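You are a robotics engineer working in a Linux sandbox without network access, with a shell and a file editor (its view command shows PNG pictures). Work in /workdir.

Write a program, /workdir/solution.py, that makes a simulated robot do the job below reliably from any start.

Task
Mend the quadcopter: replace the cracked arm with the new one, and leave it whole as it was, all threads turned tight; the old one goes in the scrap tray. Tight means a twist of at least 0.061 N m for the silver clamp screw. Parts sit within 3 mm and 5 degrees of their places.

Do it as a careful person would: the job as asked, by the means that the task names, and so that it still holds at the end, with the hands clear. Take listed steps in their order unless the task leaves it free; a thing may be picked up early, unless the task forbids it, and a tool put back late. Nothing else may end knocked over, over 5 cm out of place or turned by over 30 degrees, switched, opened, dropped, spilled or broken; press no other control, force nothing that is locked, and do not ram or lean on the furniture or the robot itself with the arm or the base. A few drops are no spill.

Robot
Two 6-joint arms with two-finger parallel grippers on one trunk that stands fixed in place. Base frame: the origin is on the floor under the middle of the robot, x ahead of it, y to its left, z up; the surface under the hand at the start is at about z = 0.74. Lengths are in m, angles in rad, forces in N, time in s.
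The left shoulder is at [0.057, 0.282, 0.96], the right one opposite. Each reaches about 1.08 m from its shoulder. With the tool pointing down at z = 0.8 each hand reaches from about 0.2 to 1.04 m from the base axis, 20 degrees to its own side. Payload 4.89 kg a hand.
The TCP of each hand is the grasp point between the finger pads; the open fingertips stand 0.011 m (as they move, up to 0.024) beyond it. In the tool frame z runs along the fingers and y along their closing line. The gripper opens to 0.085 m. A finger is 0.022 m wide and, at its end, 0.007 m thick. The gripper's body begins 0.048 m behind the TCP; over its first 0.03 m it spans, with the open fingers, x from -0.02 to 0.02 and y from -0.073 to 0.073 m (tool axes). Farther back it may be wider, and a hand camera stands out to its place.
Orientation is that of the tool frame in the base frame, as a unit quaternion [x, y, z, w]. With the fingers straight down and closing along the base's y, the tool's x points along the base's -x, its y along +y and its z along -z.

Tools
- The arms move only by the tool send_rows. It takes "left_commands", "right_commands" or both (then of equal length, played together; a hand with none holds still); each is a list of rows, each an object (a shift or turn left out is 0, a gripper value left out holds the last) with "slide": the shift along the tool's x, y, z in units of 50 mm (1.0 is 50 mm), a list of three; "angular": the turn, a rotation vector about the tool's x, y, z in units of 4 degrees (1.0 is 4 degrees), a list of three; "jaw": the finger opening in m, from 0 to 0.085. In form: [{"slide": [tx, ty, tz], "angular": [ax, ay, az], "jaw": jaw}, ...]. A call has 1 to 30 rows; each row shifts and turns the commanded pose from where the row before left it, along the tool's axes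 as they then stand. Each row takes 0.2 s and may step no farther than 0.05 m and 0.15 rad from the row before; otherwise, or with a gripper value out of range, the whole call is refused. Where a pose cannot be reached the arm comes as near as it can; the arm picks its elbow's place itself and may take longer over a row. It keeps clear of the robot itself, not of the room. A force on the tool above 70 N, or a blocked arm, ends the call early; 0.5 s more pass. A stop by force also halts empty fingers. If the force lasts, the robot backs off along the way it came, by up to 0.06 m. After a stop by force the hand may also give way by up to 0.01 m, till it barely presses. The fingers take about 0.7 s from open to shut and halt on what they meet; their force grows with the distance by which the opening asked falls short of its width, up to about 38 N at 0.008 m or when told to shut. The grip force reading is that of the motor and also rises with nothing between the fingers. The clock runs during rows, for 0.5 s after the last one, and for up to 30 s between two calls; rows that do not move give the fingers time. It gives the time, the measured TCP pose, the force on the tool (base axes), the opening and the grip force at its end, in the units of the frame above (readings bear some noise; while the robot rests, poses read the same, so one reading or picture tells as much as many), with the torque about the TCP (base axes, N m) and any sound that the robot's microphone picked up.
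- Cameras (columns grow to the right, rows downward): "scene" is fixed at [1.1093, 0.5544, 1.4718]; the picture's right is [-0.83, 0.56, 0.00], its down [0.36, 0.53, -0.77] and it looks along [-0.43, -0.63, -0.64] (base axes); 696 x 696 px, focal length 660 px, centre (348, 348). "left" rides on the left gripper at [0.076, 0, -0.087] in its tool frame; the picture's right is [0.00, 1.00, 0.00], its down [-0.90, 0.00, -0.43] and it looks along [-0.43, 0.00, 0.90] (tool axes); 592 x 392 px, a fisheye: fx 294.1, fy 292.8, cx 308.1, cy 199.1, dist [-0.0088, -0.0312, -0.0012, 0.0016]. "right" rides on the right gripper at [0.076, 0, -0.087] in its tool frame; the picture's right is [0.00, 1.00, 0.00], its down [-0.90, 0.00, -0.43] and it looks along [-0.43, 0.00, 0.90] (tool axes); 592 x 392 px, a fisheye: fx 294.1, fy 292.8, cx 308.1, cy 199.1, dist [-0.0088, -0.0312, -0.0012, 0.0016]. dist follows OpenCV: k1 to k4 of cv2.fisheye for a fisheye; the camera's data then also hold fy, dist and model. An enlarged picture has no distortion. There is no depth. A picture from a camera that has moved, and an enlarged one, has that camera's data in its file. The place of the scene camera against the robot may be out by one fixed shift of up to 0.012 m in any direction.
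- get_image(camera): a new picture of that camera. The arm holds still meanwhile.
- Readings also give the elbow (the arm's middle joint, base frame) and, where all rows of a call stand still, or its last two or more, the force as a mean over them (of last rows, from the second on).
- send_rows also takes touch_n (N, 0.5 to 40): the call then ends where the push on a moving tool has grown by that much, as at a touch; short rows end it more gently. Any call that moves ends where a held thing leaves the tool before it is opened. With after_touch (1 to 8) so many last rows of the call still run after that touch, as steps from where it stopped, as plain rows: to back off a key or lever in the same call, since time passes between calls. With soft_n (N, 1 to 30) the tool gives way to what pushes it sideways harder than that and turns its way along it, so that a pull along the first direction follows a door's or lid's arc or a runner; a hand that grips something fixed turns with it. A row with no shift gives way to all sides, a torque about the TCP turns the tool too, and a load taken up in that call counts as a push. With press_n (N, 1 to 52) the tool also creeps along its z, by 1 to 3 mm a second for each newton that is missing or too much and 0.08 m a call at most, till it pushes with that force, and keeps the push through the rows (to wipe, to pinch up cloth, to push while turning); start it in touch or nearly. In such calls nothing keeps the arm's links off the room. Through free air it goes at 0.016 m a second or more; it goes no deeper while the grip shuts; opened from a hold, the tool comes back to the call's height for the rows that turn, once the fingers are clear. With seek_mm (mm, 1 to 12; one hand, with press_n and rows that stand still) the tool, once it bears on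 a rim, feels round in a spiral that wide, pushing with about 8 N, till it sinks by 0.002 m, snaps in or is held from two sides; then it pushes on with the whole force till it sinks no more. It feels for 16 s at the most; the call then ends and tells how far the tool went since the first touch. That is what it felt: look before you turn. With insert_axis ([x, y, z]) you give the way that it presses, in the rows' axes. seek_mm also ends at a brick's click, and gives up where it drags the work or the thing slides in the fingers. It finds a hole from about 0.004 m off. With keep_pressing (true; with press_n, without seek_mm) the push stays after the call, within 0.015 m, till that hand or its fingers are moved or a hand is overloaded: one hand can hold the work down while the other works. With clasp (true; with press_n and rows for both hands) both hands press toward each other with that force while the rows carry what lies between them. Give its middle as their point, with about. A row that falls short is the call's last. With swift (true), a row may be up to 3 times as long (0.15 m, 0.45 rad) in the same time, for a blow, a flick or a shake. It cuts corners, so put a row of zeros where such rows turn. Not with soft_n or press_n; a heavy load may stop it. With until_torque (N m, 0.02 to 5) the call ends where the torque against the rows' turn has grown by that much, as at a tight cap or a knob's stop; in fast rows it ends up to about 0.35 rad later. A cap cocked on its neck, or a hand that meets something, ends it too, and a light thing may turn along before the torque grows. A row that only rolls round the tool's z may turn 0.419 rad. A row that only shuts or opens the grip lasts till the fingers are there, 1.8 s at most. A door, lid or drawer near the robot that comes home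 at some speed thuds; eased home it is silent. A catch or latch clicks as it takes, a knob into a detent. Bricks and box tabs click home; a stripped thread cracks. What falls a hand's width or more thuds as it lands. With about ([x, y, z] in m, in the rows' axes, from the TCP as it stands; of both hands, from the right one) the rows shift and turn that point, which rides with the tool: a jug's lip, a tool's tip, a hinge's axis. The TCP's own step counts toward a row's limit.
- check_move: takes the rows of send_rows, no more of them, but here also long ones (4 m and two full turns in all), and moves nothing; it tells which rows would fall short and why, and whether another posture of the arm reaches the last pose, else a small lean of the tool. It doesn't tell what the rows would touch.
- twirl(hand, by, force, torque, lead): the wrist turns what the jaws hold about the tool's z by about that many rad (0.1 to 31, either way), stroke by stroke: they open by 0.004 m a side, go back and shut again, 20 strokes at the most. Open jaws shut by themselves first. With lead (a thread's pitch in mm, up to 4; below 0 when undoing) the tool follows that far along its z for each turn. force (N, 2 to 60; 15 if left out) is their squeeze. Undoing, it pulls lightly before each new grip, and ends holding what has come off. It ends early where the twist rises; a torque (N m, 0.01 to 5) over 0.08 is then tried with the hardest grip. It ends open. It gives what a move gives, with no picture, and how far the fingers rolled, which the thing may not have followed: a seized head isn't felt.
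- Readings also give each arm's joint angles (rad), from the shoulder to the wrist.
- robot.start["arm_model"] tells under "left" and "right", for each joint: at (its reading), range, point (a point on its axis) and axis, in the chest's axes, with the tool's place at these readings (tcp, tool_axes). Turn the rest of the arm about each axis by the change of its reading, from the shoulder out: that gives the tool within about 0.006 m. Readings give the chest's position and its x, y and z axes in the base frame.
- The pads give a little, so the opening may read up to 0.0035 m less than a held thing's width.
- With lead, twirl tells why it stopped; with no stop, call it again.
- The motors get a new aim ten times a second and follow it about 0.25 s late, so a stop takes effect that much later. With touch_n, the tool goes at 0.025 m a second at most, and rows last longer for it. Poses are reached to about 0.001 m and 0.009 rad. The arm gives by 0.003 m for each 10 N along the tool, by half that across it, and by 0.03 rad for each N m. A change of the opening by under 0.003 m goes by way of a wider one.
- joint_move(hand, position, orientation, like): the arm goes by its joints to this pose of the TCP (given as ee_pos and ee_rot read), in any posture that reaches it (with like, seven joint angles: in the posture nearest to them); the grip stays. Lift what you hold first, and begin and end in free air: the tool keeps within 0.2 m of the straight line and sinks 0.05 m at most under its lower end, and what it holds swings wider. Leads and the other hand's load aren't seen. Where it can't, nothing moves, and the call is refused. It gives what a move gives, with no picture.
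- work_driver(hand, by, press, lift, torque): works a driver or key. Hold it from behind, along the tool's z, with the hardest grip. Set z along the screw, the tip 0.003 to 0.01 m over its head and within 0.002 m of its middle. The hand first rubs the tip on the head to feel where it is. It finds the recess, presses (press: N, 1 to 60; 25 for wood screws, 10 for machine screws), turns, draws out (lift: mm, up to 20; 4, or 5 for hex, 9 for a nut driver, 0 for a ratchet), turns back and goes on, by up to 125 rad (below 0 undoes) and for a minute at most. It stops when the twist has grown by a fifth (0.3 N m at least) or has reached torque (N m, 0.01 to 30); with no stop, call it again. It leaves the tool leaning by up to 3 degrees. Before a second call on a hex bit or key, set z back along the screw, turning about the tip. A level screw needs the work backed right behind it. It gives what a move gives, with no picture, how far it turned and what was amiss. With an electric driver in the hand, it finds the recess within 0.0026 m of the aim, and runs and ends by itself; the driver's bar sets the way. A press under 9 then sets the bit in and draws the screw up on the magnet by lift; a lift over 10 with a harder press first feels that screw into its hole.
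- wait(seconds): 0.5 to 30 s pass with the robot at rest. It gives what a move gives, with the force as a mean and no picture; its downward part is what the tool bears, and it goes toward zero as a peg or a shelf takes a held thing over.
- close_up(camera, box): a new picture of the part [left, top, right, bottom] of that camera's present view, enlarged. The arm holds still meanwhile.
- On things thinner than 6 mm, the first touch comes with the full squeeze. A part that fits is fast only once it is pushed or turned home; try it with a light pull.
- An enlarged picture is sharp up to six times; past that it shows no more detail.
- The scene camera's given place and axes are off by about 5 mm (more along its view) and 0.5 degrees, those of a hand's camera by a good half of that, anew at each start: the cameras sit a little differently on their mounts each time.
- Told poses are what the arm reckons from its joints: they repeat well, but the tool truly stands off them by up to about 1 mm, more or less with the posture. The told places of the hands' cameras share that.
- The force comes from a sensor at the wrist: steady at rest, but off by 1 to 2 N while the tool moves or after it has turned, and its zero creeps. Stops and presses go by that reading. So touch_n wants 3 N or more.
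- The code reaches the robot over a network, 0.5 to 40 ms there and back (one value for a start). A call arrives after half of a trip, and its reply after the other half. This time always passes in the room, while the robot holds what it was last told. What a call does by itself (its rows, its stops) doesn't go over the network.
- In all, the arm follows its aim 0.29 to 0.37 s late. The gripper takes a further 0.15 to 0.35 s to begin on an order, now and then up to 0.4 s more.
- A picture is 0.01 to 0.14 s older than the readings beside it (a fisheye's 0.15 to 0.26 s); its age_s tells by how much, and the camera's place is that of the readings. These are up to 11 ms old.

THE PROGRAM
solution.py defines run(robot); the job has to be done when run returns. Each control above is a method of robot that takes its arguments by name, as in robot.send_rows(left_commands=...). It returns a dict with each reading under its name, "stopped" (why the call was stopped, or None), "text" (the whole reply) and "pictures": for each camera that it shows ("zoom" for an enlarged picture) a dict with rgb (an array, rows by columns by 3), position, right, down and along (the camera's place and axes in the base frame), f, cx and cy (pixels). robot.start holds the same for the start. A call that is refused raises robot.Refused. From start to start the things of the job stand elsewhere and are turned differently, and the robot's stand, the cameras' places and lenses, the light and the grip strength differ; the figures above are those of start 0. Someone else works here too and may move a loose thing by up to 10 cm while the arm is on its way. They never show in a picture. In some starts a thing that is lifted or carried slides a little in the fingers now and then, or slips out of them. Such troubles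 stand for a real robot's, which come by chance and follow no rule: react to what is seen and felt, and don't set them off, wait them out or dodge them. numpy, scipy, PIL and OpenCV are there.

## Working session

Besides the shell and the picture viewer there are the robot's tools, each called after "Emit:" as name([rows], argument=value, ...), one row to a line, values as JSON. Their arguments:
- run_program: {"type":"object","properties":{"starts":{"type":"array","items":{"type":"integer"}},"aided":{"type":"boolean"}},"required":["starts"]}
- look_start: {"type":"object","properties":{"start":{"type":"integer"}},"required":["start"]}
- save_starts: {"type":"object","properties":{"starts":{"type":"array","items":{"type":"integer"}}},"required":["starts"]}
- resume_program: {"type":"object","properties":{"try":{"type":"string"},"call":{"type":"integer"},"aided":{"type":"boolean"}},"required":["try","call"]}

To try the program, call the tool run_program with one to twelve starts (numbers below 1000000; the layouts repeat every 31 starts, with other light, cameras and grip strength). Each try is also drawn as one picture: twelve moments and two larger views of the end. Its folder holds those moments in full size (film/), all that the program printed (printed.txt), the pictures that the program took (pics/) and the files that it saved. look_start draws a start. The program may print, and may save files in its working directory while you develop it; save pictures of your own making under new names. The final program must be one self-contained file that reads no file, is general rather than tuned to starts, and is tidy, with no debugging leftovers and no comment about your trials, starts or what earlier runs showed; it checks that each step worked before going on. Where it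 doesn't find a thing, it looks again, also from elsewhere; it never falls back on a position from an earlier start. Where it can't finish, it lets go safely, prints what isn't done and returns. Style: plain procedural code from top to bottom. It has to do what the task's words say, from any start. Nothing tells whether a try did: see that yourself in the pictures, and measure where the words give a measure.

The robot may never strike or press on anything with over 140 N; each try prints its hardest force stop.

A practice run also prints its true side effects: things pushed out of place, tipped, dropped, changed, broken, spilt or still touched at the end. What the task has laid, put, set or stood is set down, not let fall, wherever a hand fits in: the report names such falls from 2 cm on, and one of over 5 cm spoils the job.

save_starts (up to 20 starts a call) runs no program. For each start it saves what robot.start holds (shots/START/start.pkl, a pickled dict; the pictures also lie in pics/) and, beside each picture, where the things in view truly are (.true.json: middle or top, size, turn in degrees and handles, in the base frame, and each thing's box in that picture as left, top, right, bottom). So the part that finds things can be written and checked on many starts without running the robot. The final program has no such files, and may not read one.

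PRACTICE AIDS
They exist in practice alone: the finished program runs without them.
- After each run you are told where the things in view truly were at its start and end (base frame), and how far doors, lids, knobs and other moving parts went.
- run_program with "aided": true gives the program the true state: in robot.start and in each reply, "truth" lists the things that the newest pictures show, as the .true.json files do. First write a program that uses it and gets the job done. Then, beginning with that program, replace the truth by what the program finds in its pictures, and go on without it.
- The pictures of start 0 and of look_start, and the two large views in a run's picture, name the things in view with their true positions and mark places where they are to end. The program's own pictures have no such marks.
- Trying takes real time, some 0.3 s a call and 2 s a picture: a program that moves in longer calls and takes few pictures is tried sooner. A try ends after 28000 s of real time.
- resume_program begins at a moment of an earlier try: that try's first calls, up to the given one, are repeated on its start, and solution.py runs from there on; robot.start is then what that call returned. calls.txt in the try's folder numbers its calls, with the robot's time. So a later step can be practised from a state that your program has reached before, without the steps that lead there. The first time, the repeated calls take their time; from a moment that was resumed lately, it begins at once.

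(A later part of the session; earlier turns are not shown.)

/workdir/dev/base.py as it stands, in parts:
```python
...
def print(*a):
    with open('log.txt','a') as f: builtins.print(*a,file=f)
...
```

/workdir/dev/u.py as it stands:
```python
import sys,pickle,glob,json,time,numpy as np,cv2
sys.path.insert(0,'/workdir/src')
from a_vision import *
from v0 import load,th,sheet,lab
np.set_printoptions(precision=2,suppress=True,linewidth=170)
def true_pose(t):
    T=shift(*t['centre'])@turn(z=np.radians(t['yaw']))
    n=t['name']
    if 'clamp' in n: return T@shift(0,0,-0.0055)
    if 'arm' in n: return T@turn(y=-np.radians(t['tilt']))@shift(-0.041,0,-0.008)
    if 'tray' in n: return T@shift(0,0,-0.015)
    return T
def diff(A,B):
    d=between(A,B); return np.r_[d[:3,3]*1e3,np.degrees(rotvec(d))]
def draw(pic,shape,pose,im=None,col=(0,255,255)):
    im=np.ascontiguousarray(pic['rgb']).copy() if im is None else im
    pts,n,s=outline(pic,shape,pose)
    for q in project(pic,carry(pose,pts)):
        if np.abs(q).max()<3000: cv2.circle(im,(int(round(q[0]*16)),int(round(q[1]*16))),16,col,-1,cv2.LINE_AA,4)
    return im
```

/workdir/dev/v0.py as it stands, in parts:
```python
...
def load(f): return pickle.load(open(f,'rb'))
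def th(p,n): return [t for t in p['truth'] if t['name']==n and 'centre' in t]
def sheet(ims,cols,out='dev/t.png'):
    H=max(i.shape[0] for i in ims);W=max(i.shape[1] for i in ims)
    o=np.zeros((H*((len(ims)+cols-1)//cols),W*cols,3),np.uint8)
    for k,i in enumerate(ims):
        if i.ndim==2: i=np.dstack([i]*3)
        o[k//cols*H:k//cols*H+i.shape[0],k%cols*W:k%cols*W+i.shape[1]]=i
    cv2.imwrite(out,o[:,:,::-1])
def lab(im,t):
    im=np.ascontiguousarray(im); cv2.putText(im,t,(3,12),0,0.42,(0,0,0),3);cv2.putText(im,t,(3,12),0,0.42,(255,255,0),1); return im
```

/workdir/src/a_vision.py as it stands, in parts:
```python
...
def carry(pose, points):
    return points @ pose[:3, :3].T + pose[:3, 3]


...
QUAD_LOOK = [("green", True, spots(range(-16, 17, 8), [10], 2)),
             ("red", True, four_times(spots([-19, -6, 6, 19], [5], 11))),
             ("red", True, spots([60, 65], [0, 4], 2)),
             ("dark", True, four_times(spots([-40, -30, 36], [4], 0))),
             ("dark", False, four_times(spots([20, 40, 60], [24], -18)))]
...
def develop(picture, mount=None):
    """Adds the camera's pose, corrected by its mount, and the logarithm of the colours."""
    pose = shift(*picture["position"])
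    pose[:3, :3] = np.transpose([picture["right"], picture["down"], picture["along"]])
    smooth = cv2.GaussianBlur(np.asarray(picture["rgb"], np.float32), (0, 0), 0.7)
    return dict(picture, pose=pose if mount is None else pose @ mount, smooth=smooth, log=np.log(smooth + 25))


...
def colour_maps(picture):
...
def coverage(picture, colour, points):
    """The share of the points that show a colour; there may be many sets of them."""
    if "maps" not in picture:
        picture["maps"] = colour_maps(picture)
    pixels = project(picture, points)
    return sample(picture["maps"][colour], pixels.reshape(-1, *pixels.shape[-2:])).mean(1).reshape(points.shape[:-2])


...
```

```bash
cd /workdir; sed 's/TRUTH.*//' runs/010_start0/log.txt | head -14 | cut -c1-150; echo; grep -v "stroke" runs/010_start12/log.txt | grep "^   " | cut -c1-150 | sed 's/ at \[[^]]*\]//'
```

```text
1 find_cracked_arm/stow_hand t 3.5 p [350.0 -550.0 1060.2] F [-0.3 0.6 0.1] Tz -0.01 w 85.2 g 0.0 j6 -0.86  
2 find_cracked_arm/locate/likely_places PIC scene 
   search QUAD_LOOK [818 58 764] yaw 180 like 0.44
3 locate/survey/travel t 6.5 p [812.8 59.6 1060.6] F [0.7 0.3 0.1] Tz -0.01 w 85.2 g 0.1 j6 -0.003  
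4 locate/survey/snap PIC left 
   search QUAD_LOOK None
5 locate/survey/travel t 9.5 p [499.2 249.4 1059.0] F [0.3 -0.5 0.2] Tz 0.0 w 85.2 g 0.1 j6 0.002  
6 locate/survey/snap PIC left 
   search QUAD_LOOK None
7 locate/survey/travel t 11.9 p [500.0 -0.0 1060.4] F [0.5 -0.6 -0.3] Tz -0.01 w 85.2 g 0.0 j6 -0.005  
8 locate/survey/snap PIC left 
   search QUAD_LOOK None
9 find_cracked_arm/locate/likely_places PIC scene 
   search QUAD_LOOK [818 58 764] yaw 180 like 0.44

   search QUAD_LOOK [814 52 764] yaw 180 like 0.85
   search QUAD_LOOK [822 54 764] yaw 180 like 0.35
   fit SCREWED_CLAMP share 0.90 moved [-0.7 -1.3 5.7] [-0.0 -0.0 0.1] ERR [1.3 -1.3 5.7] [-0.0 -0.0 0.1]
   fit SCREWED_CLAMP share 0.84 moved [0.8 1.2 5.5] [0.0 -0.0 0.1] ERR [1.2 -1.2 5.5] [-0.0 -0.0 -179.9]
   fit SCREWED_CLAMP share 0.95 moved [-0.3 0.4 6.0] [-0.0 -0.0 0.0] ERR [0.9 -0.9 5.7] [-0.0 -0.0 0.1]
   fit SCREWED_CLAMP share 0.95 moved [-0.3 0.4 0.0] [-0.0 -0.0 0.0] ERR [0.9 -0.9 5.7] [-0.0 -0.0 0.1]
   fit SCREWED_CLAMP share 0.95 moved [-0.3 0.4 -6.0] [-0.0 -0.0 0.0] ERR [0.9 -0.9 5.7] [-0.0 -0.0 0.1]
   fit SCREWED_CLAMP share 0.96 moved [-0.1 -0.2 5.3] [-0.0 -0.0 -0.1] ERR [1.1 -1.5 5.0] [-0.0 -0.0 -0.0]
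   fit SCREWED_CLAMP share 0.95 moved [-0.1 -0.2 -0.7] [-0.0 -0.0 -0.1] ERR [1.1 -1.5 5.0] [-0.0 -0.0 -0.0]
   fit SCREWED_CLAMP share 0.94 moved [-0.1 -0.2 -6.7] [-0.0 -0.0 -0.1] ERR [1.1 -1.5 5.0] [-0.0 -0.0 -0.0]
   fit SCREWED_CLAMP share 0.82 moved [-1.8 1.3 4.9] [0.0 0.0 0.1] ERR [-0.6 0.0 4.6] [-0.0 -0.0 0.2]
   fit SCREWED_CLAMP share 0.82 moved [-1.8 1.3 -1.1] [0.0 -0.0 0.1] ERR [-0.6 0.0 4.6] [-0.0 -0.0 0.2]
   fit SCREWED_CLAMP share 0.82 moved [-1.8 1.3 -7.1] [0.0 -0.0 0.1] ERR [-0.6 0.0 4.6] [-0.0 -0.0 0.2]
   fit SCREWED_CLAMP share 0.72 moved [-2.1 -0.5 5.1] [-0.0 0.0 -0.0] ERR [-0.8 -1.8 4.8] [-0.0 -0.0 0.1]
   fit SCREWED_CLAMP share 0.73 moved [-2.1 -0.5 -1.0] [-0.0 0.0 -0.0] ERR [-0.8 -1.7 4.7] [-0.0 -0.0 0.1]
   fit SCREWED_CLAMP share 0.73 moved [-2.1 -0.5 -6.9] [-0.0 0.0 0.0] ERR [-0.8 -1.8 4.7] [-0.0 0.0 0.1]
   fit SCREWED_CLAMP share 0.91 moved [-2.2 -0.2 5.3] [-0.0 0.0 -0.0] ERR [-0.9 -1.4 5.0] [-0.0 0.0 0.1]
   fit SCREWED_CLAMP share 0.91 moved [-2.2 -0.2 -0.7] [-0.0 0.0 -0.0] ERR [-0.9 -1.4 4.9] [-0.0 0.0 0.1]
   fit SCREWED_CLAMP share 0.91 moved [-2.2 -0.2 -6.7] [0.0 0.0 -0.0] ERR [-0.9 -1.4 5.0] [-0.0 0.0 0.1]
   => calibrate_camera True mount [-0.3 1.1 1.3] [0.25 0.16 0.28] seat [824.1 55.0 767.4]
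   => feel_height True mount [-0.3 -0.4 4.4] [0.25 0.16 0.28] seat [824.1 55.0 764.0]
   fit mixed share 0.90 moved [-0.1 0.2 -0.0] [0.0 0.0 0.1] ERR [-0.2 -0.9 -0.0] [-0.0 0.0 -0.0]
   => lifts_freely True 
   fit mixed share 0.86 moved [0.1 -0.6 -0.0] [0.0 0.0 -0.3] ERR [-0.1 -1.5 -0.0] [-0.0 0.0 -0.4]
   => lifts_freely True 
   fit mixed share 0.81 moved [-0.4 -0.6 -0.0] [-0.0 0.0 -0.2] ERR [-0.5 -0.9 -0.0] [-0.0 0.0 0.4]
   => lifts_freely True 
   fit RAILS share 1.00 moved [0.4 0.0 0.0] [-0.0 0.0 -0.4] ERR [-0.1 -0.9 -0.0] [-0.0 0.0 0.1]
   => lifts_freely True 
   => lifts_freely True 
   search TRAY_LOOK [765 -190 740] yaw 36 like 0.99
   search TRAY_LOOK [780 -185 740] yaw 36 like 0.74
   fit TRAY share 0.53 moved [-1.9 -0.4 0.0] [0.0 -0.0 0.3] ERR [-1.3 -2.3 0.0] [0.0 0.0 179.3]
   fit TRAY share 0.53 moved [1.9 0.4 0.0] [-0.0 0.0 0.3] ERR [-1.3 -2.3 0.0] [-0.0 0.0 -0.7]
   fit TRAY share 0.52 moved [-0.6 -1.5 -0.0] [0.0 -0.0 0.0] ERR [-0.7 -0.8 -0.0] [0.0 0.0 179.4]
   => tray_is_at True 
   fit TRAY share 0.38 moved [-0.7 -2.6 -0.0] [0.0 -0.0 0.0] ERR [-0.6 0.4 0.0] [0.0 0.0 179.4]
   => tray_is_at True 
   search TRAY_LOOK [779 -186 740] yaw 36 like 1.00
   fit TRAY share 0.58 moved [0.1 -1.3 -0.0] [0.0 0.0 1.0] ERR [-1.4 -1.0 -0.0] [-0.0 0.0 180.0]
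   fit TRAY share 0.58 moved [-0.1 1.3 -0.0] [-0.0 -0.0 1.0] ERR [-1.4 -1.0 -0.0] [-0.0 -0.0 -0.0]
   search NEW_LOOK [691 -80 753] yaw 180 like 0.80
   search NEW_LOOK [698 -76 753] yaw 180 like 0.98
   fit ARM share 0.87 moved [0.4 -1.4 4.9] [0.0 1.2 0.7] ERR [0.4 -1.7 -0.1] [-0.0 -1.6 -0.3]
   fit ARM share 0.71 moved [-0.2 0.7 2.4] [0.0 -0.1 0.6] ERR [54.3 -1.9 0.2] [-4.4 0.1 179.5]
   fit ARM share 0.91 moved [-0.5 1.4 0.0] [0.2 0.9 0.1] ERR [-0.0 -0.3 -0.1] [0.2 -0.8 -0.2]
   => grip_places [45, 51, 36, 57, 15, 0, -12] 
   fit ARM share 0.90 moved [0.2 -0.2 -0.4] [0.0 0.7 -0.0] ERR [0.1 -0.5 -0.5] [0.2 -0.1 -0.2]
   => pick_arm [-44.8 0.0 -14.5] [0.0 0.2 0.0] 
   fit ARM_ROOT share 0.98 moved [0.5 -0.6 0.1] [-0.0 0.2 0.1] ERR [0.2 -0.6 -0.0] [-0.2 1.2 0.3]
   fit ARM_ROOT share 0.98 moved [1.8 -0.6 6.5] [-0.0 8.3 0.1] ERR [0.1 -0.6 -0.2] [-0.2 0.7 0.3]
   fit ARM_ROOT share 0.99 moved [0.2 -0.6 -6.4] [-0.0 -8.0 0.1] ERR [0.2 -0.6 0.1] [-0.2 1.6 0.3]
   => in_hand [-44.3 -0.6 -14.2] [0.0 0.9 0.1] 
   fit RAILS share 0.71 moved [0.4 0.2 0.0] [0.0 -0.0 0.1] ERR [0.2 -0.7 -0.0] [-0.0 0.0 0.1]
   => lower_onto_pin -0.0005542456892161374 
   fit RAILS share 1.00 moved [-0.5 -0.1 -0.0] [-0.0 0.0 -0.0] ERR [-0.3 -0.9 -0.0] [-0.0 0.0 0.1]
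   fit ARM share 0.74 moved [0.4 0.0 0.7] [-0.0 0.4 0.1] ERR [0.1 -0.7 0.7] [-0.0 0.4 0.2]
   => is_seated True 
   fit CLAMP share 0.86 moved [-0.0 -0.3 -0.1] [-0.0 -0.0 -0.3] ERR [0.1 -0.4 0.4] [0.2 0.1 -0.5]
   fit CLAMP share 0.82 moved [-0.1 -0.6 -0.2] [-0.0 0.3 0.1] ERR [-0.2 -1.2 0.3] [-0.0 0.6 0.2]
   => in_hand [-0.1 -0.6 -28.2] [-0.0 0.3 0.1] 
   => lower_onto_pin 0.0007351878999790618 
   fit RAILS share 1.00 moved [-0.1 -0.1 -0.0] [0.0 -0.0 -0.0] ERR [-0.4 -1.0 -0.0] [-0.0 0.0 0.1]
   fit CLAMP share 0.87 moved [-0.1 -0.2 0.2] [0.0 0.0 0.1] ERR [-0.5 -1.3 -0.3] [-0.0 0.1 0.2]
   => is_seated True 
   fit mixed share 0.86 moved [0.2 -0.0 0.0] [0.0 0.0 0.1] ERR [-0.2 -1.0 -0.0] [0.0 0.0 0.2]
   => feels_tight True 
   fit mixed share 0.79 moved [0.0 0.2 -0.0] [-0.0 0.0 0.0] ERR [-0.2 -0.8 -0.0] [-0.0 0.0 0.3]
   fit head share 0.91 moved [0.1 -0.0 0.0] [0.0 0.0 -0.0] ERR [-0.1 -0.8 -0.0] [-0.0 0.0 0.3]
   => head_is_down True 
   => feels_tight True 
   fit mixed share 0.77 moved [-0.1 0.2 -0.0] [-0.0 0.0 0.0] ERR [-0.3 -0.6 -0.0] [-0.0 0.1 0.3]
   fit head share 0.91 moved [-0.3 -0.0 -0.0] [0.0 0.0 -0.0] ERR [-0.6 -0.7 -0.0] [-0.0 0.1 0.3]
   => head_is_down True 
```

```bash
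cd /workdir; cat >> dev/u.py <<'E'
def kpic(d,n,cal=True):
    import os
    p=load(f'runs/{d}/k{n:03d}.pkl'); p['rgb']=np.ascontiguousarray(cv2.imread(f'runs/{d}/k{n:03d}.png')[:,:,::-1])
    m=None
    if cal and os.path.exists(f'runs/{d}/cal.pkl') and 'find_cracked' not in p['where'] and 'calibrate' not in p['where'] and n>12 and p['rgb'].shape[0]<690: m=load(f'runs/{d}/cal.pkl')['mount']
    return develop(p,m)
def fits(d):
    out=[]
    with open(f'runs/{d}/fits.pkl','rb') as f:
        while True:
            try: out.append(pickle.load(f))
            except EOFError: return out
E
cat > dev/t_map.py <<'E'
from u import *
ims=[]
for s in (0,9,12):
    p=kpic(f'010_start{s}',4); m=colour_maps(p); G=true_pose(th(p,'red arm clamp')[0])
    print([ (c,sh,round(float(coverage(p,c,carry(G,pts))),2)) for c,sh,pts in QUAD_LOOK])
    cr=lambda a:cv2.resize(a[:260,150:450],None,fx=2,fy=2)
    ims+=[lab(cr(p['rgb']),str(s)),cr((np.dstack([m['red'],m['green'],m['dark']])*255).astype(np.uint8))]
sheet(ims[::2]+ims[1::2],3)
E
python dev/t_map.py
```

```text
[('green', True, 0.06), ('red', True, 0.97), ('red', True, 1.0), ('dark', True, 0.88), ('dark', False, 0.0)]
[('green', True, 0.18), ('red', True, 0.6), ('red', True, 0.95), ('dark', True, 0.76), ('dark', False, 0.12)]
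[('green', True, 0.28), ('red', True, 1.0), ('red', True, 1.0), ('dark', True, 0.92), ('dark', False, 0.0)]
```

View /workdir/dev/t.png

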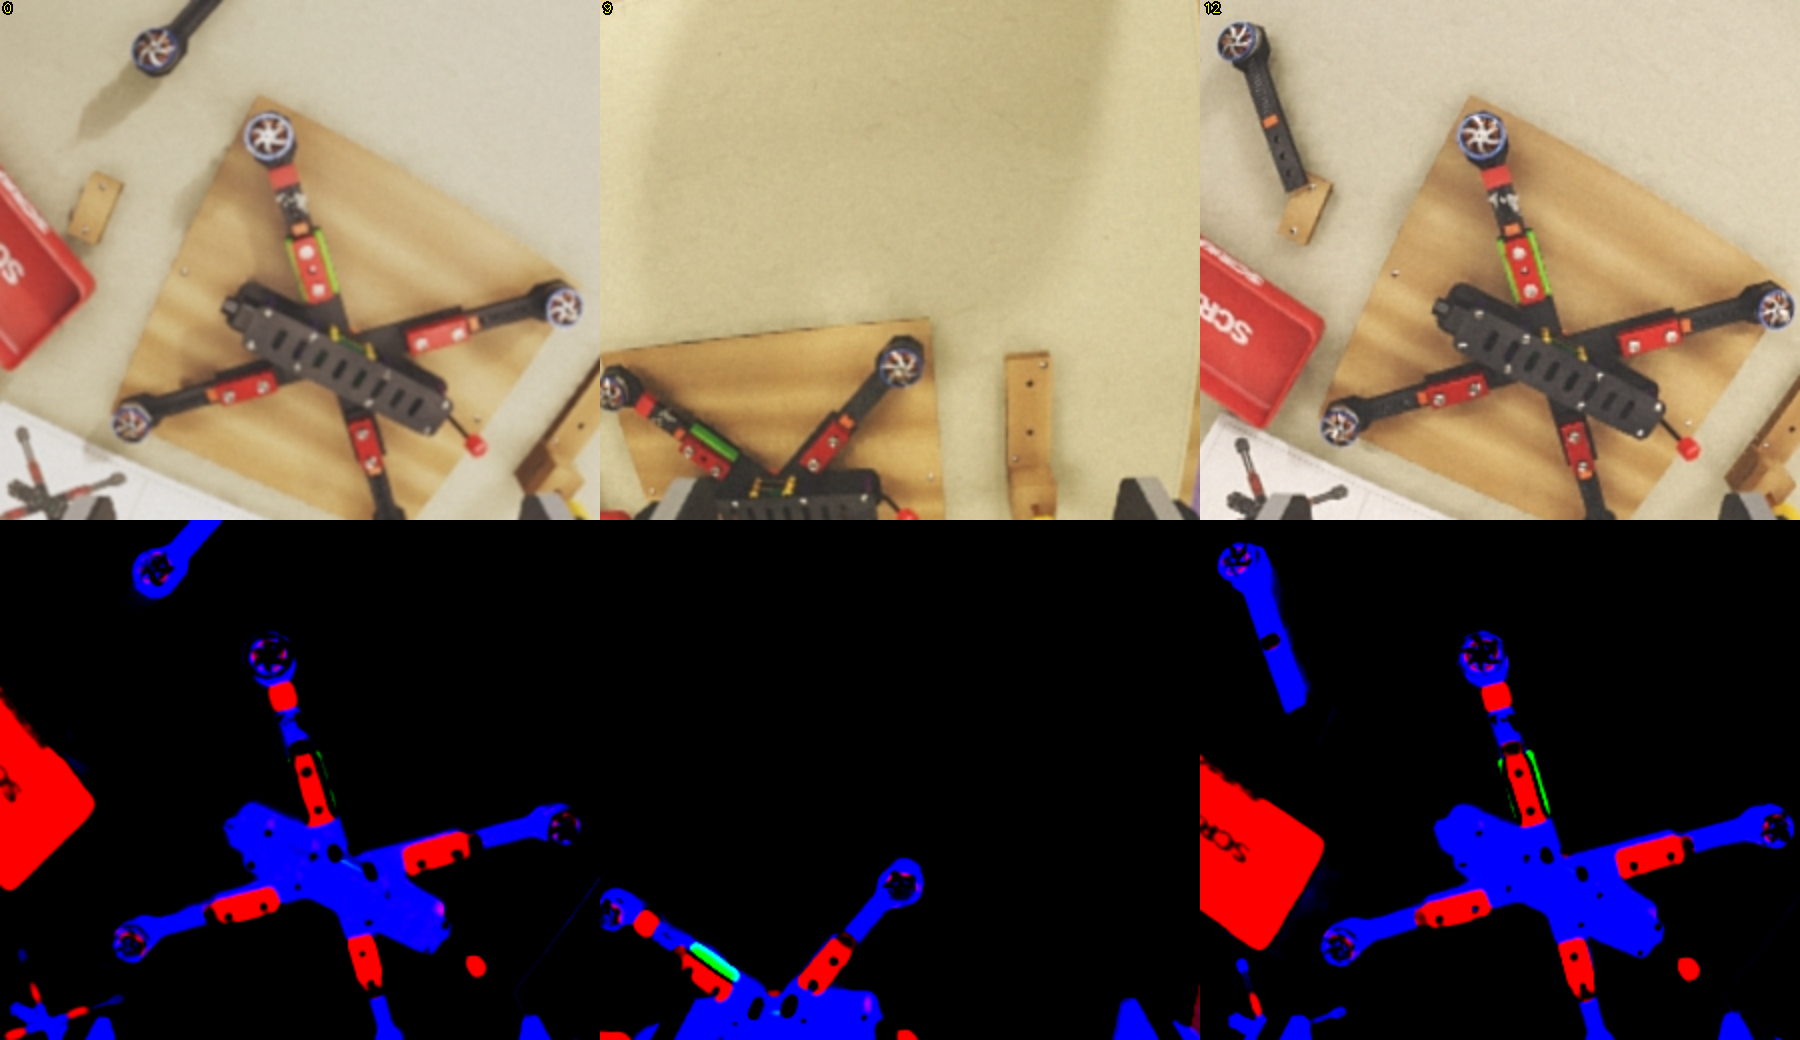

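```bash
cd /workdir; ls; ls runs; wc -l src/*.py; cat src/a_vision.py
```

```text
dev
pics
runs
shots
solution.py
src
start0
003_start10
004_start10
005_start10
006_start10
007_start10
007_start3
007_start6
008_start0
008_start1
008_start11
008_start12
008_start13
008_start17
008_start2
008_start22
008_start26
008_start4
008_start5
008_start9
009_start1
009_start17
009_start4
009_start5
010_start0
010_start12
010_start9
  284 src/a_vision.py
  199 src/b_motion.py
  470 src/c_job.py
  953 src/final.py
 1906 total
"""Replaces the cracked arm of a quadcopter with one hand.

The fingers undo the two clamp screws, set the clamp aside with the screws in it, lay the cracked
arm in the tray, seat the new arm, put the clamp back and turn the screws tight.

Poses are 4 x 4 matrices in the base frame. Seat, arms and clamp share one frame when assembled:
its origin is on top of the arm's plate at the middle hole, x runs out to the motor and z is up.
"""
from types import SimpleNamespace

import cv2
import numpy as np
from scipy.optimize import least_squares
from scipy.spatial.transform import Rotation

MM = 0.001
UP = np.array([0.0, 0.0, 1.0])


# ---------------------------------------------------------------- poses

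def shift(x=0.0, y=0.0, z=0.0):
    pose = np.eye(4)
    pose[:3, 3] = x, y, z
    return pose


def turn(x=0.0, y=0.0, z=0.0):
    pose = np.eye(4)
    pose[:3, :3] = Rotation.from_rotvec([x, y, z]).as_matrix()
    return pose


def nudge(pose, step):
    return pose @ shift(*step[:3]) @ turn(*step[3:])


def carry(pose, points):
    return points @ pose[:3, :3].T + pose[:3, 3]


def between(first, second):
    return np.linalg.inv(first) @ second


def rotvec(pose):
    return Rotation.from_matrix(pose[:3, :3]).as_rotvec()


def distance(first, second):
    return np.linalg.norm(first[:3, 3] - second[:3, 3])


# ---------------------------------------------------------------- shapes, in mm

ANY, DARK, GREEN, ORANGE, RED = (0, 0, 0), (-0.7, -0.3, 0), (-0.7, 1, -0.3), (1, 0, -0.6), (1, -1, 0)


def edges(corners, z, tint, depth=0, gap=1.5):
    """Edge points along a line and its mirror image: place, outward normal, side's depth, colour."""
    rows = []
    for a, b in zip(np.array(corners[:-1], float), np.array(corners[1:], float)):
        length = np.linalg.norm(b - a)
        count = int(np.ceil(length / gap))
        nx, ny = (a[1] - b[1]) / length, (b[0] - a[0]) / length
        for x, y in a + np.outer((np.arange(count) + 0.5) / count, b - a):
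            rows += [[x * MM, s * y * MM, z * MM, nx, s * ny, 0, depth * MM, *tint] for s in (1, -1)]
    return np.array(rows)


def ring(x, z, radius, count=24):
    angles = np.arange(count) * 2 * np.pi / count
    return np.array([[(x + radius * c) * MM, radius * s * MM, z * MM, c, s, 0, 0, *ANY]
                     for c, s in zip(np.cos(angles), np.sin(angles))])


def spots(xs, ys, z):
    """A grid of points and its mirror image."""
    return np.array([[x, s * y, z] for x in xs for y in ys for s in (1, -1)]) * MM


def four_times(points):
    hub = shift(-69 * MM)
    return np.vstack([carry(hub @ turn(z=k * np.pi / 2) @ np.linalg.inv(hub), points) for k in range(4)])


SCREWS = (13, -13)
HEADS = {x: ring(x, 15.45, 4, 32) for x in SCREWS}
RAILS = np.vstack([edges([(-20, 11.6), (20, 11.6)], 2.8, GREEN, 10),
                   edges([(-21.05, 9.4), (-21.05, 11.2)], 2.8, GREEN, 8.8, 0.25),
                   edges([(21.05, 11.2), (21.05, 9.8)], 2.8, GREEN, 10, 0.2)])
CLAMP = np.vstack([edges([(-18, 8.1), (18, 8.1)], 11, RED), ring(0, 11, 2.75)]
                  + [edges(end, 11, tint, depth, 1) for end in ([(-21, 0), (-21, 5)], [(21, 5), (21, 0)])
                     for tint, depth in ((ANY, 0), (RED, 11))])
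SCREWED_CLAMP = np.vstack([CLAMP, RAILS, *HEADS.values()])
ARM_ROOT = np.vstack([edges([(-25.1, 0), (-25.1, 7)], 0, DARK, 6, 0.7), edges([(-24, 8), (26, 8)], 0, DARK, 6),
                      edges([(24, 0), (24, 4.7), (30.3, 4.7), (30.3, 0)], 2.7, ORANGE, 2.7, 0.8)]
                     + [ring(x, 0, 2.8, 12) for x in (-13, 0, 13)])
ARM = np.vstack([ARM_ROOT, edges([(26, 8), (70, 8), (77.7, 13.6)], 0, DARK, 6), ring(90, 18.7, 12.3, 32)])
TRAY = np.vstack([edges(side, 30, RED, 30, 4)
                  for side in ([(-92, 0), (-92, 40)], [(-82, 50), (82, 50)], [(92, 40), (92, 0)])])

# Colour patterns: (colour, whether it shows there, points). The first entry seeds the search.
QUAD_LOOK = [("green", True, spots(range(-16, 17, 8), [10], 2)),
             ("red", True, four_times(spots([-19, -6, 6, 19], [5], 11))),
             ("red", True, spots([60, 65], [0, 4], 2)),
             ("dark", True, four_times(spots([-40, -30, 36], [4], 0))),
             ("dark", False, four_times(spots([20, 40, 60], [24], -18)))]
ARM_LOOK = [("orange", True, spots([26, 28], [0, 3], 2.7)),
            ("dark", True, spots([-21, -7, 7, 20], [0, 5], 0)),
            ("dark", True, spots([35, 43, 52], [5], 0)),
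            ("dark", True, np.vstack([spots([73], [5], 0), spots([77, 80], [11], 0)])),
            ("dark", False, np.vstack([spots([-20, -10, 0, 20, 40, 60], [14], -3), spots([-34, -44], [0, 6], -3)]))]
NEW_LOOK = ARM_LOOK + [("dark", True, spots([59, 65], [5], 0))]
OLD_LOOK = ARM_LOOK + [("red", True, spots([60, 65], [0, 4], 2))]
CLAMP_LOOK = [("red", True, spots([-6, 6], [0, 5], 11)),
              ("red", True, spots([-19, 19], [0, 5], 11)),
              ("red", False, np.vstack([spots([-15, 0, 15], [14], 8), spots([-28, 28], [0, 5], 8)])),
              ("dark", False, spots([-32, 36], [0, 5], 0))]
TRAY_LOOK = [("red", True, spots(range(-84, 85, 21), [20, 32, 44], 25)),
             ("red", False, np.vstack([spots(range(-80, 81, 40), [58, 70], 25),
                                       spots([-116, -102, 102, 116], [10, 35], 25)]))]


# ---------------------------------------------------------------- seeing

def develop(picture, mount=None):
    """Adds the camera's pose, corrected by its mount, and the logarithm of the colours."""
    pose = shift(*picture["position"])
    pose[:3, :3] = np.transpose([picture["right"], picture["down"], picture["along"]])
    smooth = cv2.GaussianBlur(np.asarray(picture["rgb"], np.float32), (0, 0), 0.7)
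    return dict(picture, pose=pose if mount is None else pose @ mount, smooth=smooth, log=np.log(smooth + 25))


def project(picture, points):
    x, y, z = np.moveaxis(carry(np.linalg.inv(picture["pose"]), points), -1, 0)
    if picture.get("model") == "fisheye":
        radius = np.hypot(x, y) + 1e-9
        angle = np.minimum(np.arctan2(radius, z), 1.5)
        scale = angle * np.polyval([*picture["dist"][::-1], 1], angle ** 2) / radius
    else:
        scale = 1 / np.maximum(z, 1e-3)
    return np.stack([picture["cx"] + picture["f"] * scale * x,
                     picture["cy"] + picture.get("fy", picture["f"]) * scale * y], -1) - 0.5


def sample(image, pixels, border=cv2.BORDER_CONSTANT):
    return cv2.remap(image, pixels.astype(np.float32), None, cv2.INTER_LINEAR, borderMode=border)


def ramp(values, low, high):
    return np.clip((values - low) / (high - low), 0, 1)


def colour_maps(picture):
    r, g, b = np.moveaxis(picture["smooth"], -1, 0)
    warm = (r - g) / (r + 15)
    light = np.percentile(r, 80)
    return {"red": ramp(warm, 0.1, 0.3) * ramp((g - b) / (np.abs(r - b) + 5), 0.3, 0.18),
            "orange": ramp(warm, 0.12, 0.28) * ramp((g - b) / (np.abs(r - b) + 5), 0.05, 0.15) * ramp(r, 70, 120),
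            "green": ramp((g - np.maximum(r, b)) / (g + 15), 0.04, 0.14) * ramp((g - b) / (g + 15), 0.15, 0.3),
            "wood": ramp((r - b) / (r + 15), 0.25, 0.35),
            "dark": ramp(np.maximum(r, g) / light, 0.75, 0.5) * ramp((r - b) / (r + 15), 0.4, 0.25)}


def coverage(picture, colour, points):
    """The share of the points that show a colour; there may be many sets of them."""
    if "maps" not in picture:
        picture["maps"] = colour_maps(picture)
    pixels = project(picture, points)
    return sample(picture["maps"][colour], pixels.reshape(-1, *pixels.shape[-2:])).mean(1).reshape(points.shape[:-2])


def likeness(picture, look, pose):
    shares = [(coverage(picture, colour, carry(pose, points)), shows) for colour, shows, points in look]
    return np.prod([share if shows else 1 - share for share, shows in shares])


def search(picture, look, resting, around, radius, avoid=()):
    """Finds a colour pattern at any heading near a place. Resting gives its height and its slant."""
    look = [(colour, shows, carry(resting, points)) for colour, shows, points in look]
    key_colour, _, key_points = look[0]
    middle = key_points.mean(0)
    step = np.clip(np.ptp(key_points[:, 0]) / 30, 2 * MM, 5 * MM)
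    line = np.arange(-radius, radius, step)
    grid = np.stack(np.meshgrid(around[0] + line, around[1] + line, [middle[2]]), -1)
    seeds = np.array([coverage(picture, key_colour, row) for row in grid]) > 0.35
    width = 2 * int(np.linalg.norm(key_points - middle, axis=1).min() / step) + 1
    seeds = grid[cv2.dilate(seeds.astype(np.uint8), np.ones((width, width), np.uint8)) > 0]
    for place in avoid:
        seeds = seeds[np.linalg.norm(seeds[:, 0, :2] - place[:2], axis=1) > 0.02]
    best, best_score = None, 0.05
    for yaw in np.radians(np.arange(0, 360, 4)):
        places, scores = seeds[::len(seeds) // 30000 + 1], 1.0
        for colour, shows, points in look[1:] + look[:1]:
            if len(places):
                share = coverage(picture, colour, places + carry(turn(z=yaw), points - middle))
                scores = scores * (share if shows else 1 - share)
                places, scores = places[scores > best_score], scores[scores > best_score]
        if len(places):
            best_score = scores.max()
            best = shift(*places[scores.argmax(), 0]) @ turn(z=yaw) @ shift(*-middle) @ resting
    return best


def outline(picture, shape, pose):
    """A shape's edge points as this camera sees them, their normals in the picture and pixels per metre."""
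    eye = between(pose, picture["pose"])[:3, 3]
    facing = np.sum((eye - shape[:, :3]) * shape[:, 3:6], 1) > 0
    points = shape[:, :3] - np.outer(facing * shape[:, 6], UP)
    pixels, along, out = (project(picture, carry(pose, points + 1e-4 * way))
                          for way in (0, np.cross(UP, shape[:, 3:6]), shape[:, 3:6]))
    normals = (along - pixels)[:, ::-1] * [1, -1]
    normals *= np.sign(np.sum(normals * (out - pixels), 1))[:, None]
    normals /= np.linalg.norm(normals, axis=1)[:, None] + 1e-12
    return points, normals, picture["f"] / np.linalg.norm(eye - points.mean(0))


def contrast(picture, pixels, across, tints):
    step = (sample(picture["log"], pixels - across, cv2.BORDER_REPLICATE)
            - sample(picture["log"], pixels + across, cv2.BORDER_REPLICATE))
    inside = np.all((pixels > 0) & (pixels < picture["log"].shape[1::-1]), -1)
    return inside * np.where(tints.any(1), np.maximum(np.sum(step * tints, -1), 0), np.sqrt(np.mean(step ** 2, -1)))


def scan(picture, shape, pose, reach, swing):
    """Slides and turns a shape in its own plane to where its outline best lies on edges."""
    step = max(reach / 10, 0.3 * MM)
    line = np.arange(-reach, reach + step / 2, step)
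    slides = np.stack(np.meshgrid(line, line, [0.0]), -1).reshape(-1, 3)
    middle = shape[:, :3].mean(0)
    count = int(swing * np.abs(shape[:, 0] - middle[0]).max() / step / 1.5 + 0.5)
    best, best_score = pose, 0.0
    for yaw in np.arange(-count, count + 1) * swing / max(count, 1):
        turned = pose @ shift(*middle) @ turn(z=yaw) @ shift(*-middle)
        points, normals, scale = outline(picture, shape, turned)
        pixels = project(picture, carry(turned, slides[:, None] + points))
        strength = contrast(picture, pixels, normals * max(1.2, 0.8 * step * scale), shape[:, 7:])
        scores = np.mean(strength / (strength + 0.25), 1)
        if scores.max() > best_score:
            best, best_score = turned @ shift(*slides[scores.argmax()]), scores.max()
    return best


def match(picture, shape, pose, reach):
    """Pairs a shape's points with the nearest strong edges of a picture."""
    points, normals, scale = outline(picture, shape, pose)
    offsets = np.linspace(-1, 1, 41)
    pixels = project(picture, carry(pose, points)) + offsets[:, None, None] * max(reach * scale, 2.5) * normals
    strength = contrast(picture, pixels, 1.2 * normals, shape[:, 7:])
    peaks = np.zeros_like(strength)
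    peaks[1:-1] = strength[1:-1] * (strength[1:-1] >= np.maximum(strength[2:], strength[:-2]))
    pick = np.argmax(peaks * np.exp(-offsets ** 2)[:, None], 0), np.arange(len(points))
    found = peaks[pick] > 0.07
    return points[found], pixels[pick][found], normals[found] / max(0.4, 0.08 * MM * scale)


def misfit(picture, pairs, pose):
    points, pixels, weighted_normals = pairs
    return np.sum((project(picture, carry(pose, points)) - pixels) * weighted_normals, 1)


def softened(errors):
    return np.sign(errors) * np.sqrt(np.log1p(errors ** 2)) / 3


def settle(pictures, pairs, start, guess, play):
    """The pose that best explains paired edges, kept within its play of the guess."""
    def errors(step):
        pose = nudge(start, step * play)
        away = between(guess, pose)
        return np.concatenate([softened(misfit(picture, found, pose)) for picture, found in zip(pictures, pairs)]
                              + [np.r_[away[:3, 3], rotvec(away)] / play])
    return nudge(start, least_squares(errors, np.zeros(6), max_nfev=25).x * play)


def fit(picture, shape, guess, reach, swing, rise=0.05 * MM, pitch=0.001, roll=0.001):
    """Fits a shape to a picture. Gives its pose and the share of its outline that was seen."""
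    pose = scan(picture, shape, guess, reach, swing)
    play = np.array([0.05, 0.05, rise, roll, pitch, 1.0 if swing else 0.001])
    for near in (max(reach / 4, 0.8 * MM), max(reach / 8, 0.5 * MM), 0.4 * MM):
        pairs = match(picture, shape, pose, near)
        pose = settle([picture], [pairs], pose, guess, play)
    return pose, np.sum(np.abs(misfit(picture, pairs, pose)) < 2.5) / len(shape)
```

```bash
cd /workdir; cat src/b_motion.py
```

```text
# ---------------------------------------------------------------- moving
# A hand's pose has its origin at the TCP, z up the fingers and x pointing away from its camera.

TOOL = np.diag([-1.0, 1.0, -1.0, 1.0])
FINGERTIP = 24 * MM
WRIST_LIMIT = 3.0
CLEAR_HEIGHT = 0.125
SURVEY_HEIGHT = 0.32
REST = [{"slide": [0, 0, 0]}] * 2


def reading(bot, name):
    return np.array(bot.now[f"{bot.hand}_{name}"])


def hand_pose(bot):
    return shift(*reading(bot, "ee_pos")) @ turn(*Rotation.from_quat(reading(bot, "ee_rot")).as_rotvec()) @ TOOL


def posture(hand, pose):
    """How far the wrist is rolled at a pose of the hand, the reach to spare and the elbow's axis."""
    side = 1 if hand == "left" else -1
    wrist = pose[:3, 3] + 0.242 * pose[:3, 2] - [0.06, 0.42 * side, 0.96]
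    bearing = np.arctan2(wrist[1], wrist[0]) + side * np.arcsin(min(1, 0.1333 / np.hypot(*wrist[:2])))
    axis = np.array([-np.sin(bearing), np.cos(bearing), 0])
    ahead = np.cross(axis, pose[:3, 2])
    span = np.linalg.norm(wrist - 0.0997 * ahead / np.linalg.norm(ahead) + side * 0.1333 * axis)
    return np.arctan2(axis @ pose[:3, 0], axis @ pose[:3, 1]), 0.8172 - span, axis


def wrist_roll(bot, pose):
    return posture(bot.hand, pose)[0]


def rolled_to(bot, pose, angle):
    return pose @ turn(z=angle - wrist_roll(bot, pose))


def reachable(bot, pose, pivot=None):
    """The pose, leaned about a point and rolled as little as the arm needs."""
    pivot = carry(pose, -FINGERTIP * UP) if pivot is None else pivot
    for _ in range(45):
        _, spare, axis = posture(bot.hand, pose)
        if spare > 0.012:
            break
        pose = shift(*pivot) @ turn(*-np.radians(1) * axis) @ shift(*-pivot) @ pose
    return rolled_to(bot, pose, np.clip(wrist_roll(bot, pose), -WRIST_LIMIT, WRIST_LIMIT))


def roll_rows(angle, pace=0.41):
    count = int(np.ceil(abs(angle) / pace))
    return [{"angular": [0, 0, float(-angle / count / np.radians(4))]} for _ in range(count)]


def line_rows(start, goal, step=0.045):
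    change = between(start, goal)
    angle = rotvec(change)
    count = int(np.ceil(max(1, np.linalg.norm(change[:3, 3]) / step, np.linalg.norm(angle) / 0.14)))
    return [{"slide": (carry(TOOL @ turn(*-angle * i / count), change[:3, 3]) / count / 0.05).tolist(),
             "angular": (carry(TOOL, angle) / count / np.radians(4)).tolist()} for i in range(count)]


def send(bot, rows, **options):
    """Plays rows. Tells whether they ended early, at a touch or because a held thing was lost."""
    for first in range(0, len(rows), 30):
        bot.now = bot.robot.send_rows(**{f"{bot.hand}_commands": rows[first:first + 30]}, **options)
        why = bot.now["stopped"]
        if why and "asked" not in why and "left the tool" not in why:
            raise RuntimeError(f"the hand met something ({why})")
        if why:
            return True
    return False


def move(bot, *goals, step=0.045, jaw=None, **options):
    rows, start = [], hand_pose(bot)
    for goal in goals:
        roll = wrist_roll(bot, goal) - wrist_roll(bot, start)
        if abs(roll) > 0.3:
            rows += roll_rows(roll)
            start = start @ turn(z=roll)
        rows += line_rows(start, goal, step)
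        start = goal
    if jaw is not None:
        rows[0]["jaw"] = jaw
    return send(bot, rows + REST, **options)


def raised(pose, by):
    return shift(z=by) @ pose


def travel(bot, goal, jaw=None):
    """Moves to a pose over the top of the things on the table."""
    clear = bot.table + CLEAR_HEIGHT
    tops = [reachable(bot, raised(pose, clear - pose[2, 3])) for pose in (hand_pose(bot), goal) if pose[2, 3] < clear]
    return move(bot, *tops, goal, jaw=jaw)


def arrive(bot, goal, step=0.02, jaw=None):
    """Moves straight to a pose and makes up for what the arm falls short."""
    for _ in range(3):
        move(bot, goal, step=step, jaw=jaw)
        if distance(hand_pose(bot), goal) < 0.35 * MM:
            break


def lower(bot, goal, force=3):
    """Goes gently toward a pose. Tells whether it touched on the way."""
    return move(bot, goal, step=2.5 * MM, touch_n=force)


def rise(bot, by, step=0.015):
    return move(bot, reachable(bot, raised(hand_pose(bot), by)), step=step)


def set_jaw(bot, opening):
    send(bot, [{"jaw": opening}])


def grips(bot, width):
    return abs(reading(bot, "width") - width) < 2 * MM


def lifts_freely(bot, by):
    """Lifts what is held a little, and puts it back if the weight of the quadcopter comes with it."""
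    send(bot, 2 * REST)
    start, before = hand_pose(bot), reading(bot, "ft_force")[2]
    send(bot, line_rows(start, raised(start, by), 2 * MM) + 3 * REST)
    if before - reading(bot, "ft_force")[2] < 1.5:
        return True
    move(bot, start, step=2 * MM)
    return False


# ---------------------------------------------------------------- looking

def snap(bot):
    """The hand camera's whole picture."""
    bot.lens = develop(bot.robot.get_image(camera=bot.hand)["pictures"][bot.hand], bot.mount)
    bot.camera = between(hand_pose(bot), bot.lens["pose"])
    return bot.lens


def zoom(bot, pose, shape, margin=0.015):
    """An enlarged picture from the hand camera of where a shape is expected."""
    low, high = shape[:, :3].min(0), shape[:, :3].max(0)
    middle = carry(pose, (low + high) / 2)
    lens = dict(bot.lens, pose=hand_pose(bot) @ bot.camera)
    limits = np.array(lens["log"].shape[1::-1])
    half = lens["f"] * (np.linalg.norm(high - low) / 2 + margin) / np.linalg.norm(middle - lens["pose"][:3, 3])
    half = int(np.clip(half, 48, limits.min() // 2))
    x, y = np.clip(project(lens, middle), half, limits - half).astype(int).tolist()
    reply = bot.robot.close_up(camera=bot.hand, box=[x - half, y - half, x + half, y + half])
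    return develop(reply["pictures"]["zoom"], bot.mount)


def measure(bot, shape, guess, reach, swing, **play):
    return fit(zoom(bot, guess, shape, reach + 0.006), shape, guess, reach, swing, **play)


def survey(bot, place):
    """Takes a picture from high over a place on the table."""
    spot = np.array([place[0], place[1], bot.table])
    travel(bot, reachable(bot, rolled_to(bot, shift(*spot + SURVEY_HEIGHT * UP), 0), spot))
    return snap(bot)


def likely_places(bot, look, resting, near):
    """Where to look for a thing: where it was, where the scene camera sees it, then all over the table."""
    if near is not None:
        yield near[:3, 3]
    for places in ([(0.5, 0.25), (0.5, 0.0)], [(0.5, -0.25), (0.75, -0.25)], [(0.8, 0.0), (0.8, 0.25)]):
        scene = develop(bot.robot.get_image(camera="scene")["pictures"]["scene"])
        seen = search(scene, look, resting, (0.65, 0.0), 0.55, bot.avoid)
        if seen is not None:
            yield seen[:3, 3]
        yield from places


def locate(bot, name, look, shape, resting, near=None, **play):
    """Finds a thing by its colours from high up, and makes sure of it by its outline."""
    resting = raised(resting, bot.table)
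    middle = look[0][2].mean(0)
    for place in likely_places(bot, look, resting, near):
        pose = search(survey(bot, place), look, resting, place, 0.3, bot.avoid)
        if pose is not None and np.linalg.norm(pose[:2, 3] - place[:2]) > 0.07:
            pose = search(survey(bot, pose[:3, 3]), look, resting, pose[:3, 3], 0.2, bot.avoid)
        if pose is None:
            continue
        picture = zoom(bot, pose, shape, 0.035)
        fits = [fit(picture, shape, pose @ shift(*middle) @ turn(z=way) @ shift(*-middle), 0.012, 0.15, **play)
                for way in (0, np.pi)]
        pose, share = max(fits, key=lambda found: found[1] * likeness(picture, look, found[0]))
        if share > 0.35 and likeness(picture, look, pose) > 0.1:
            return pose
    raise RuntimeError(f"the {name} was not found")
```

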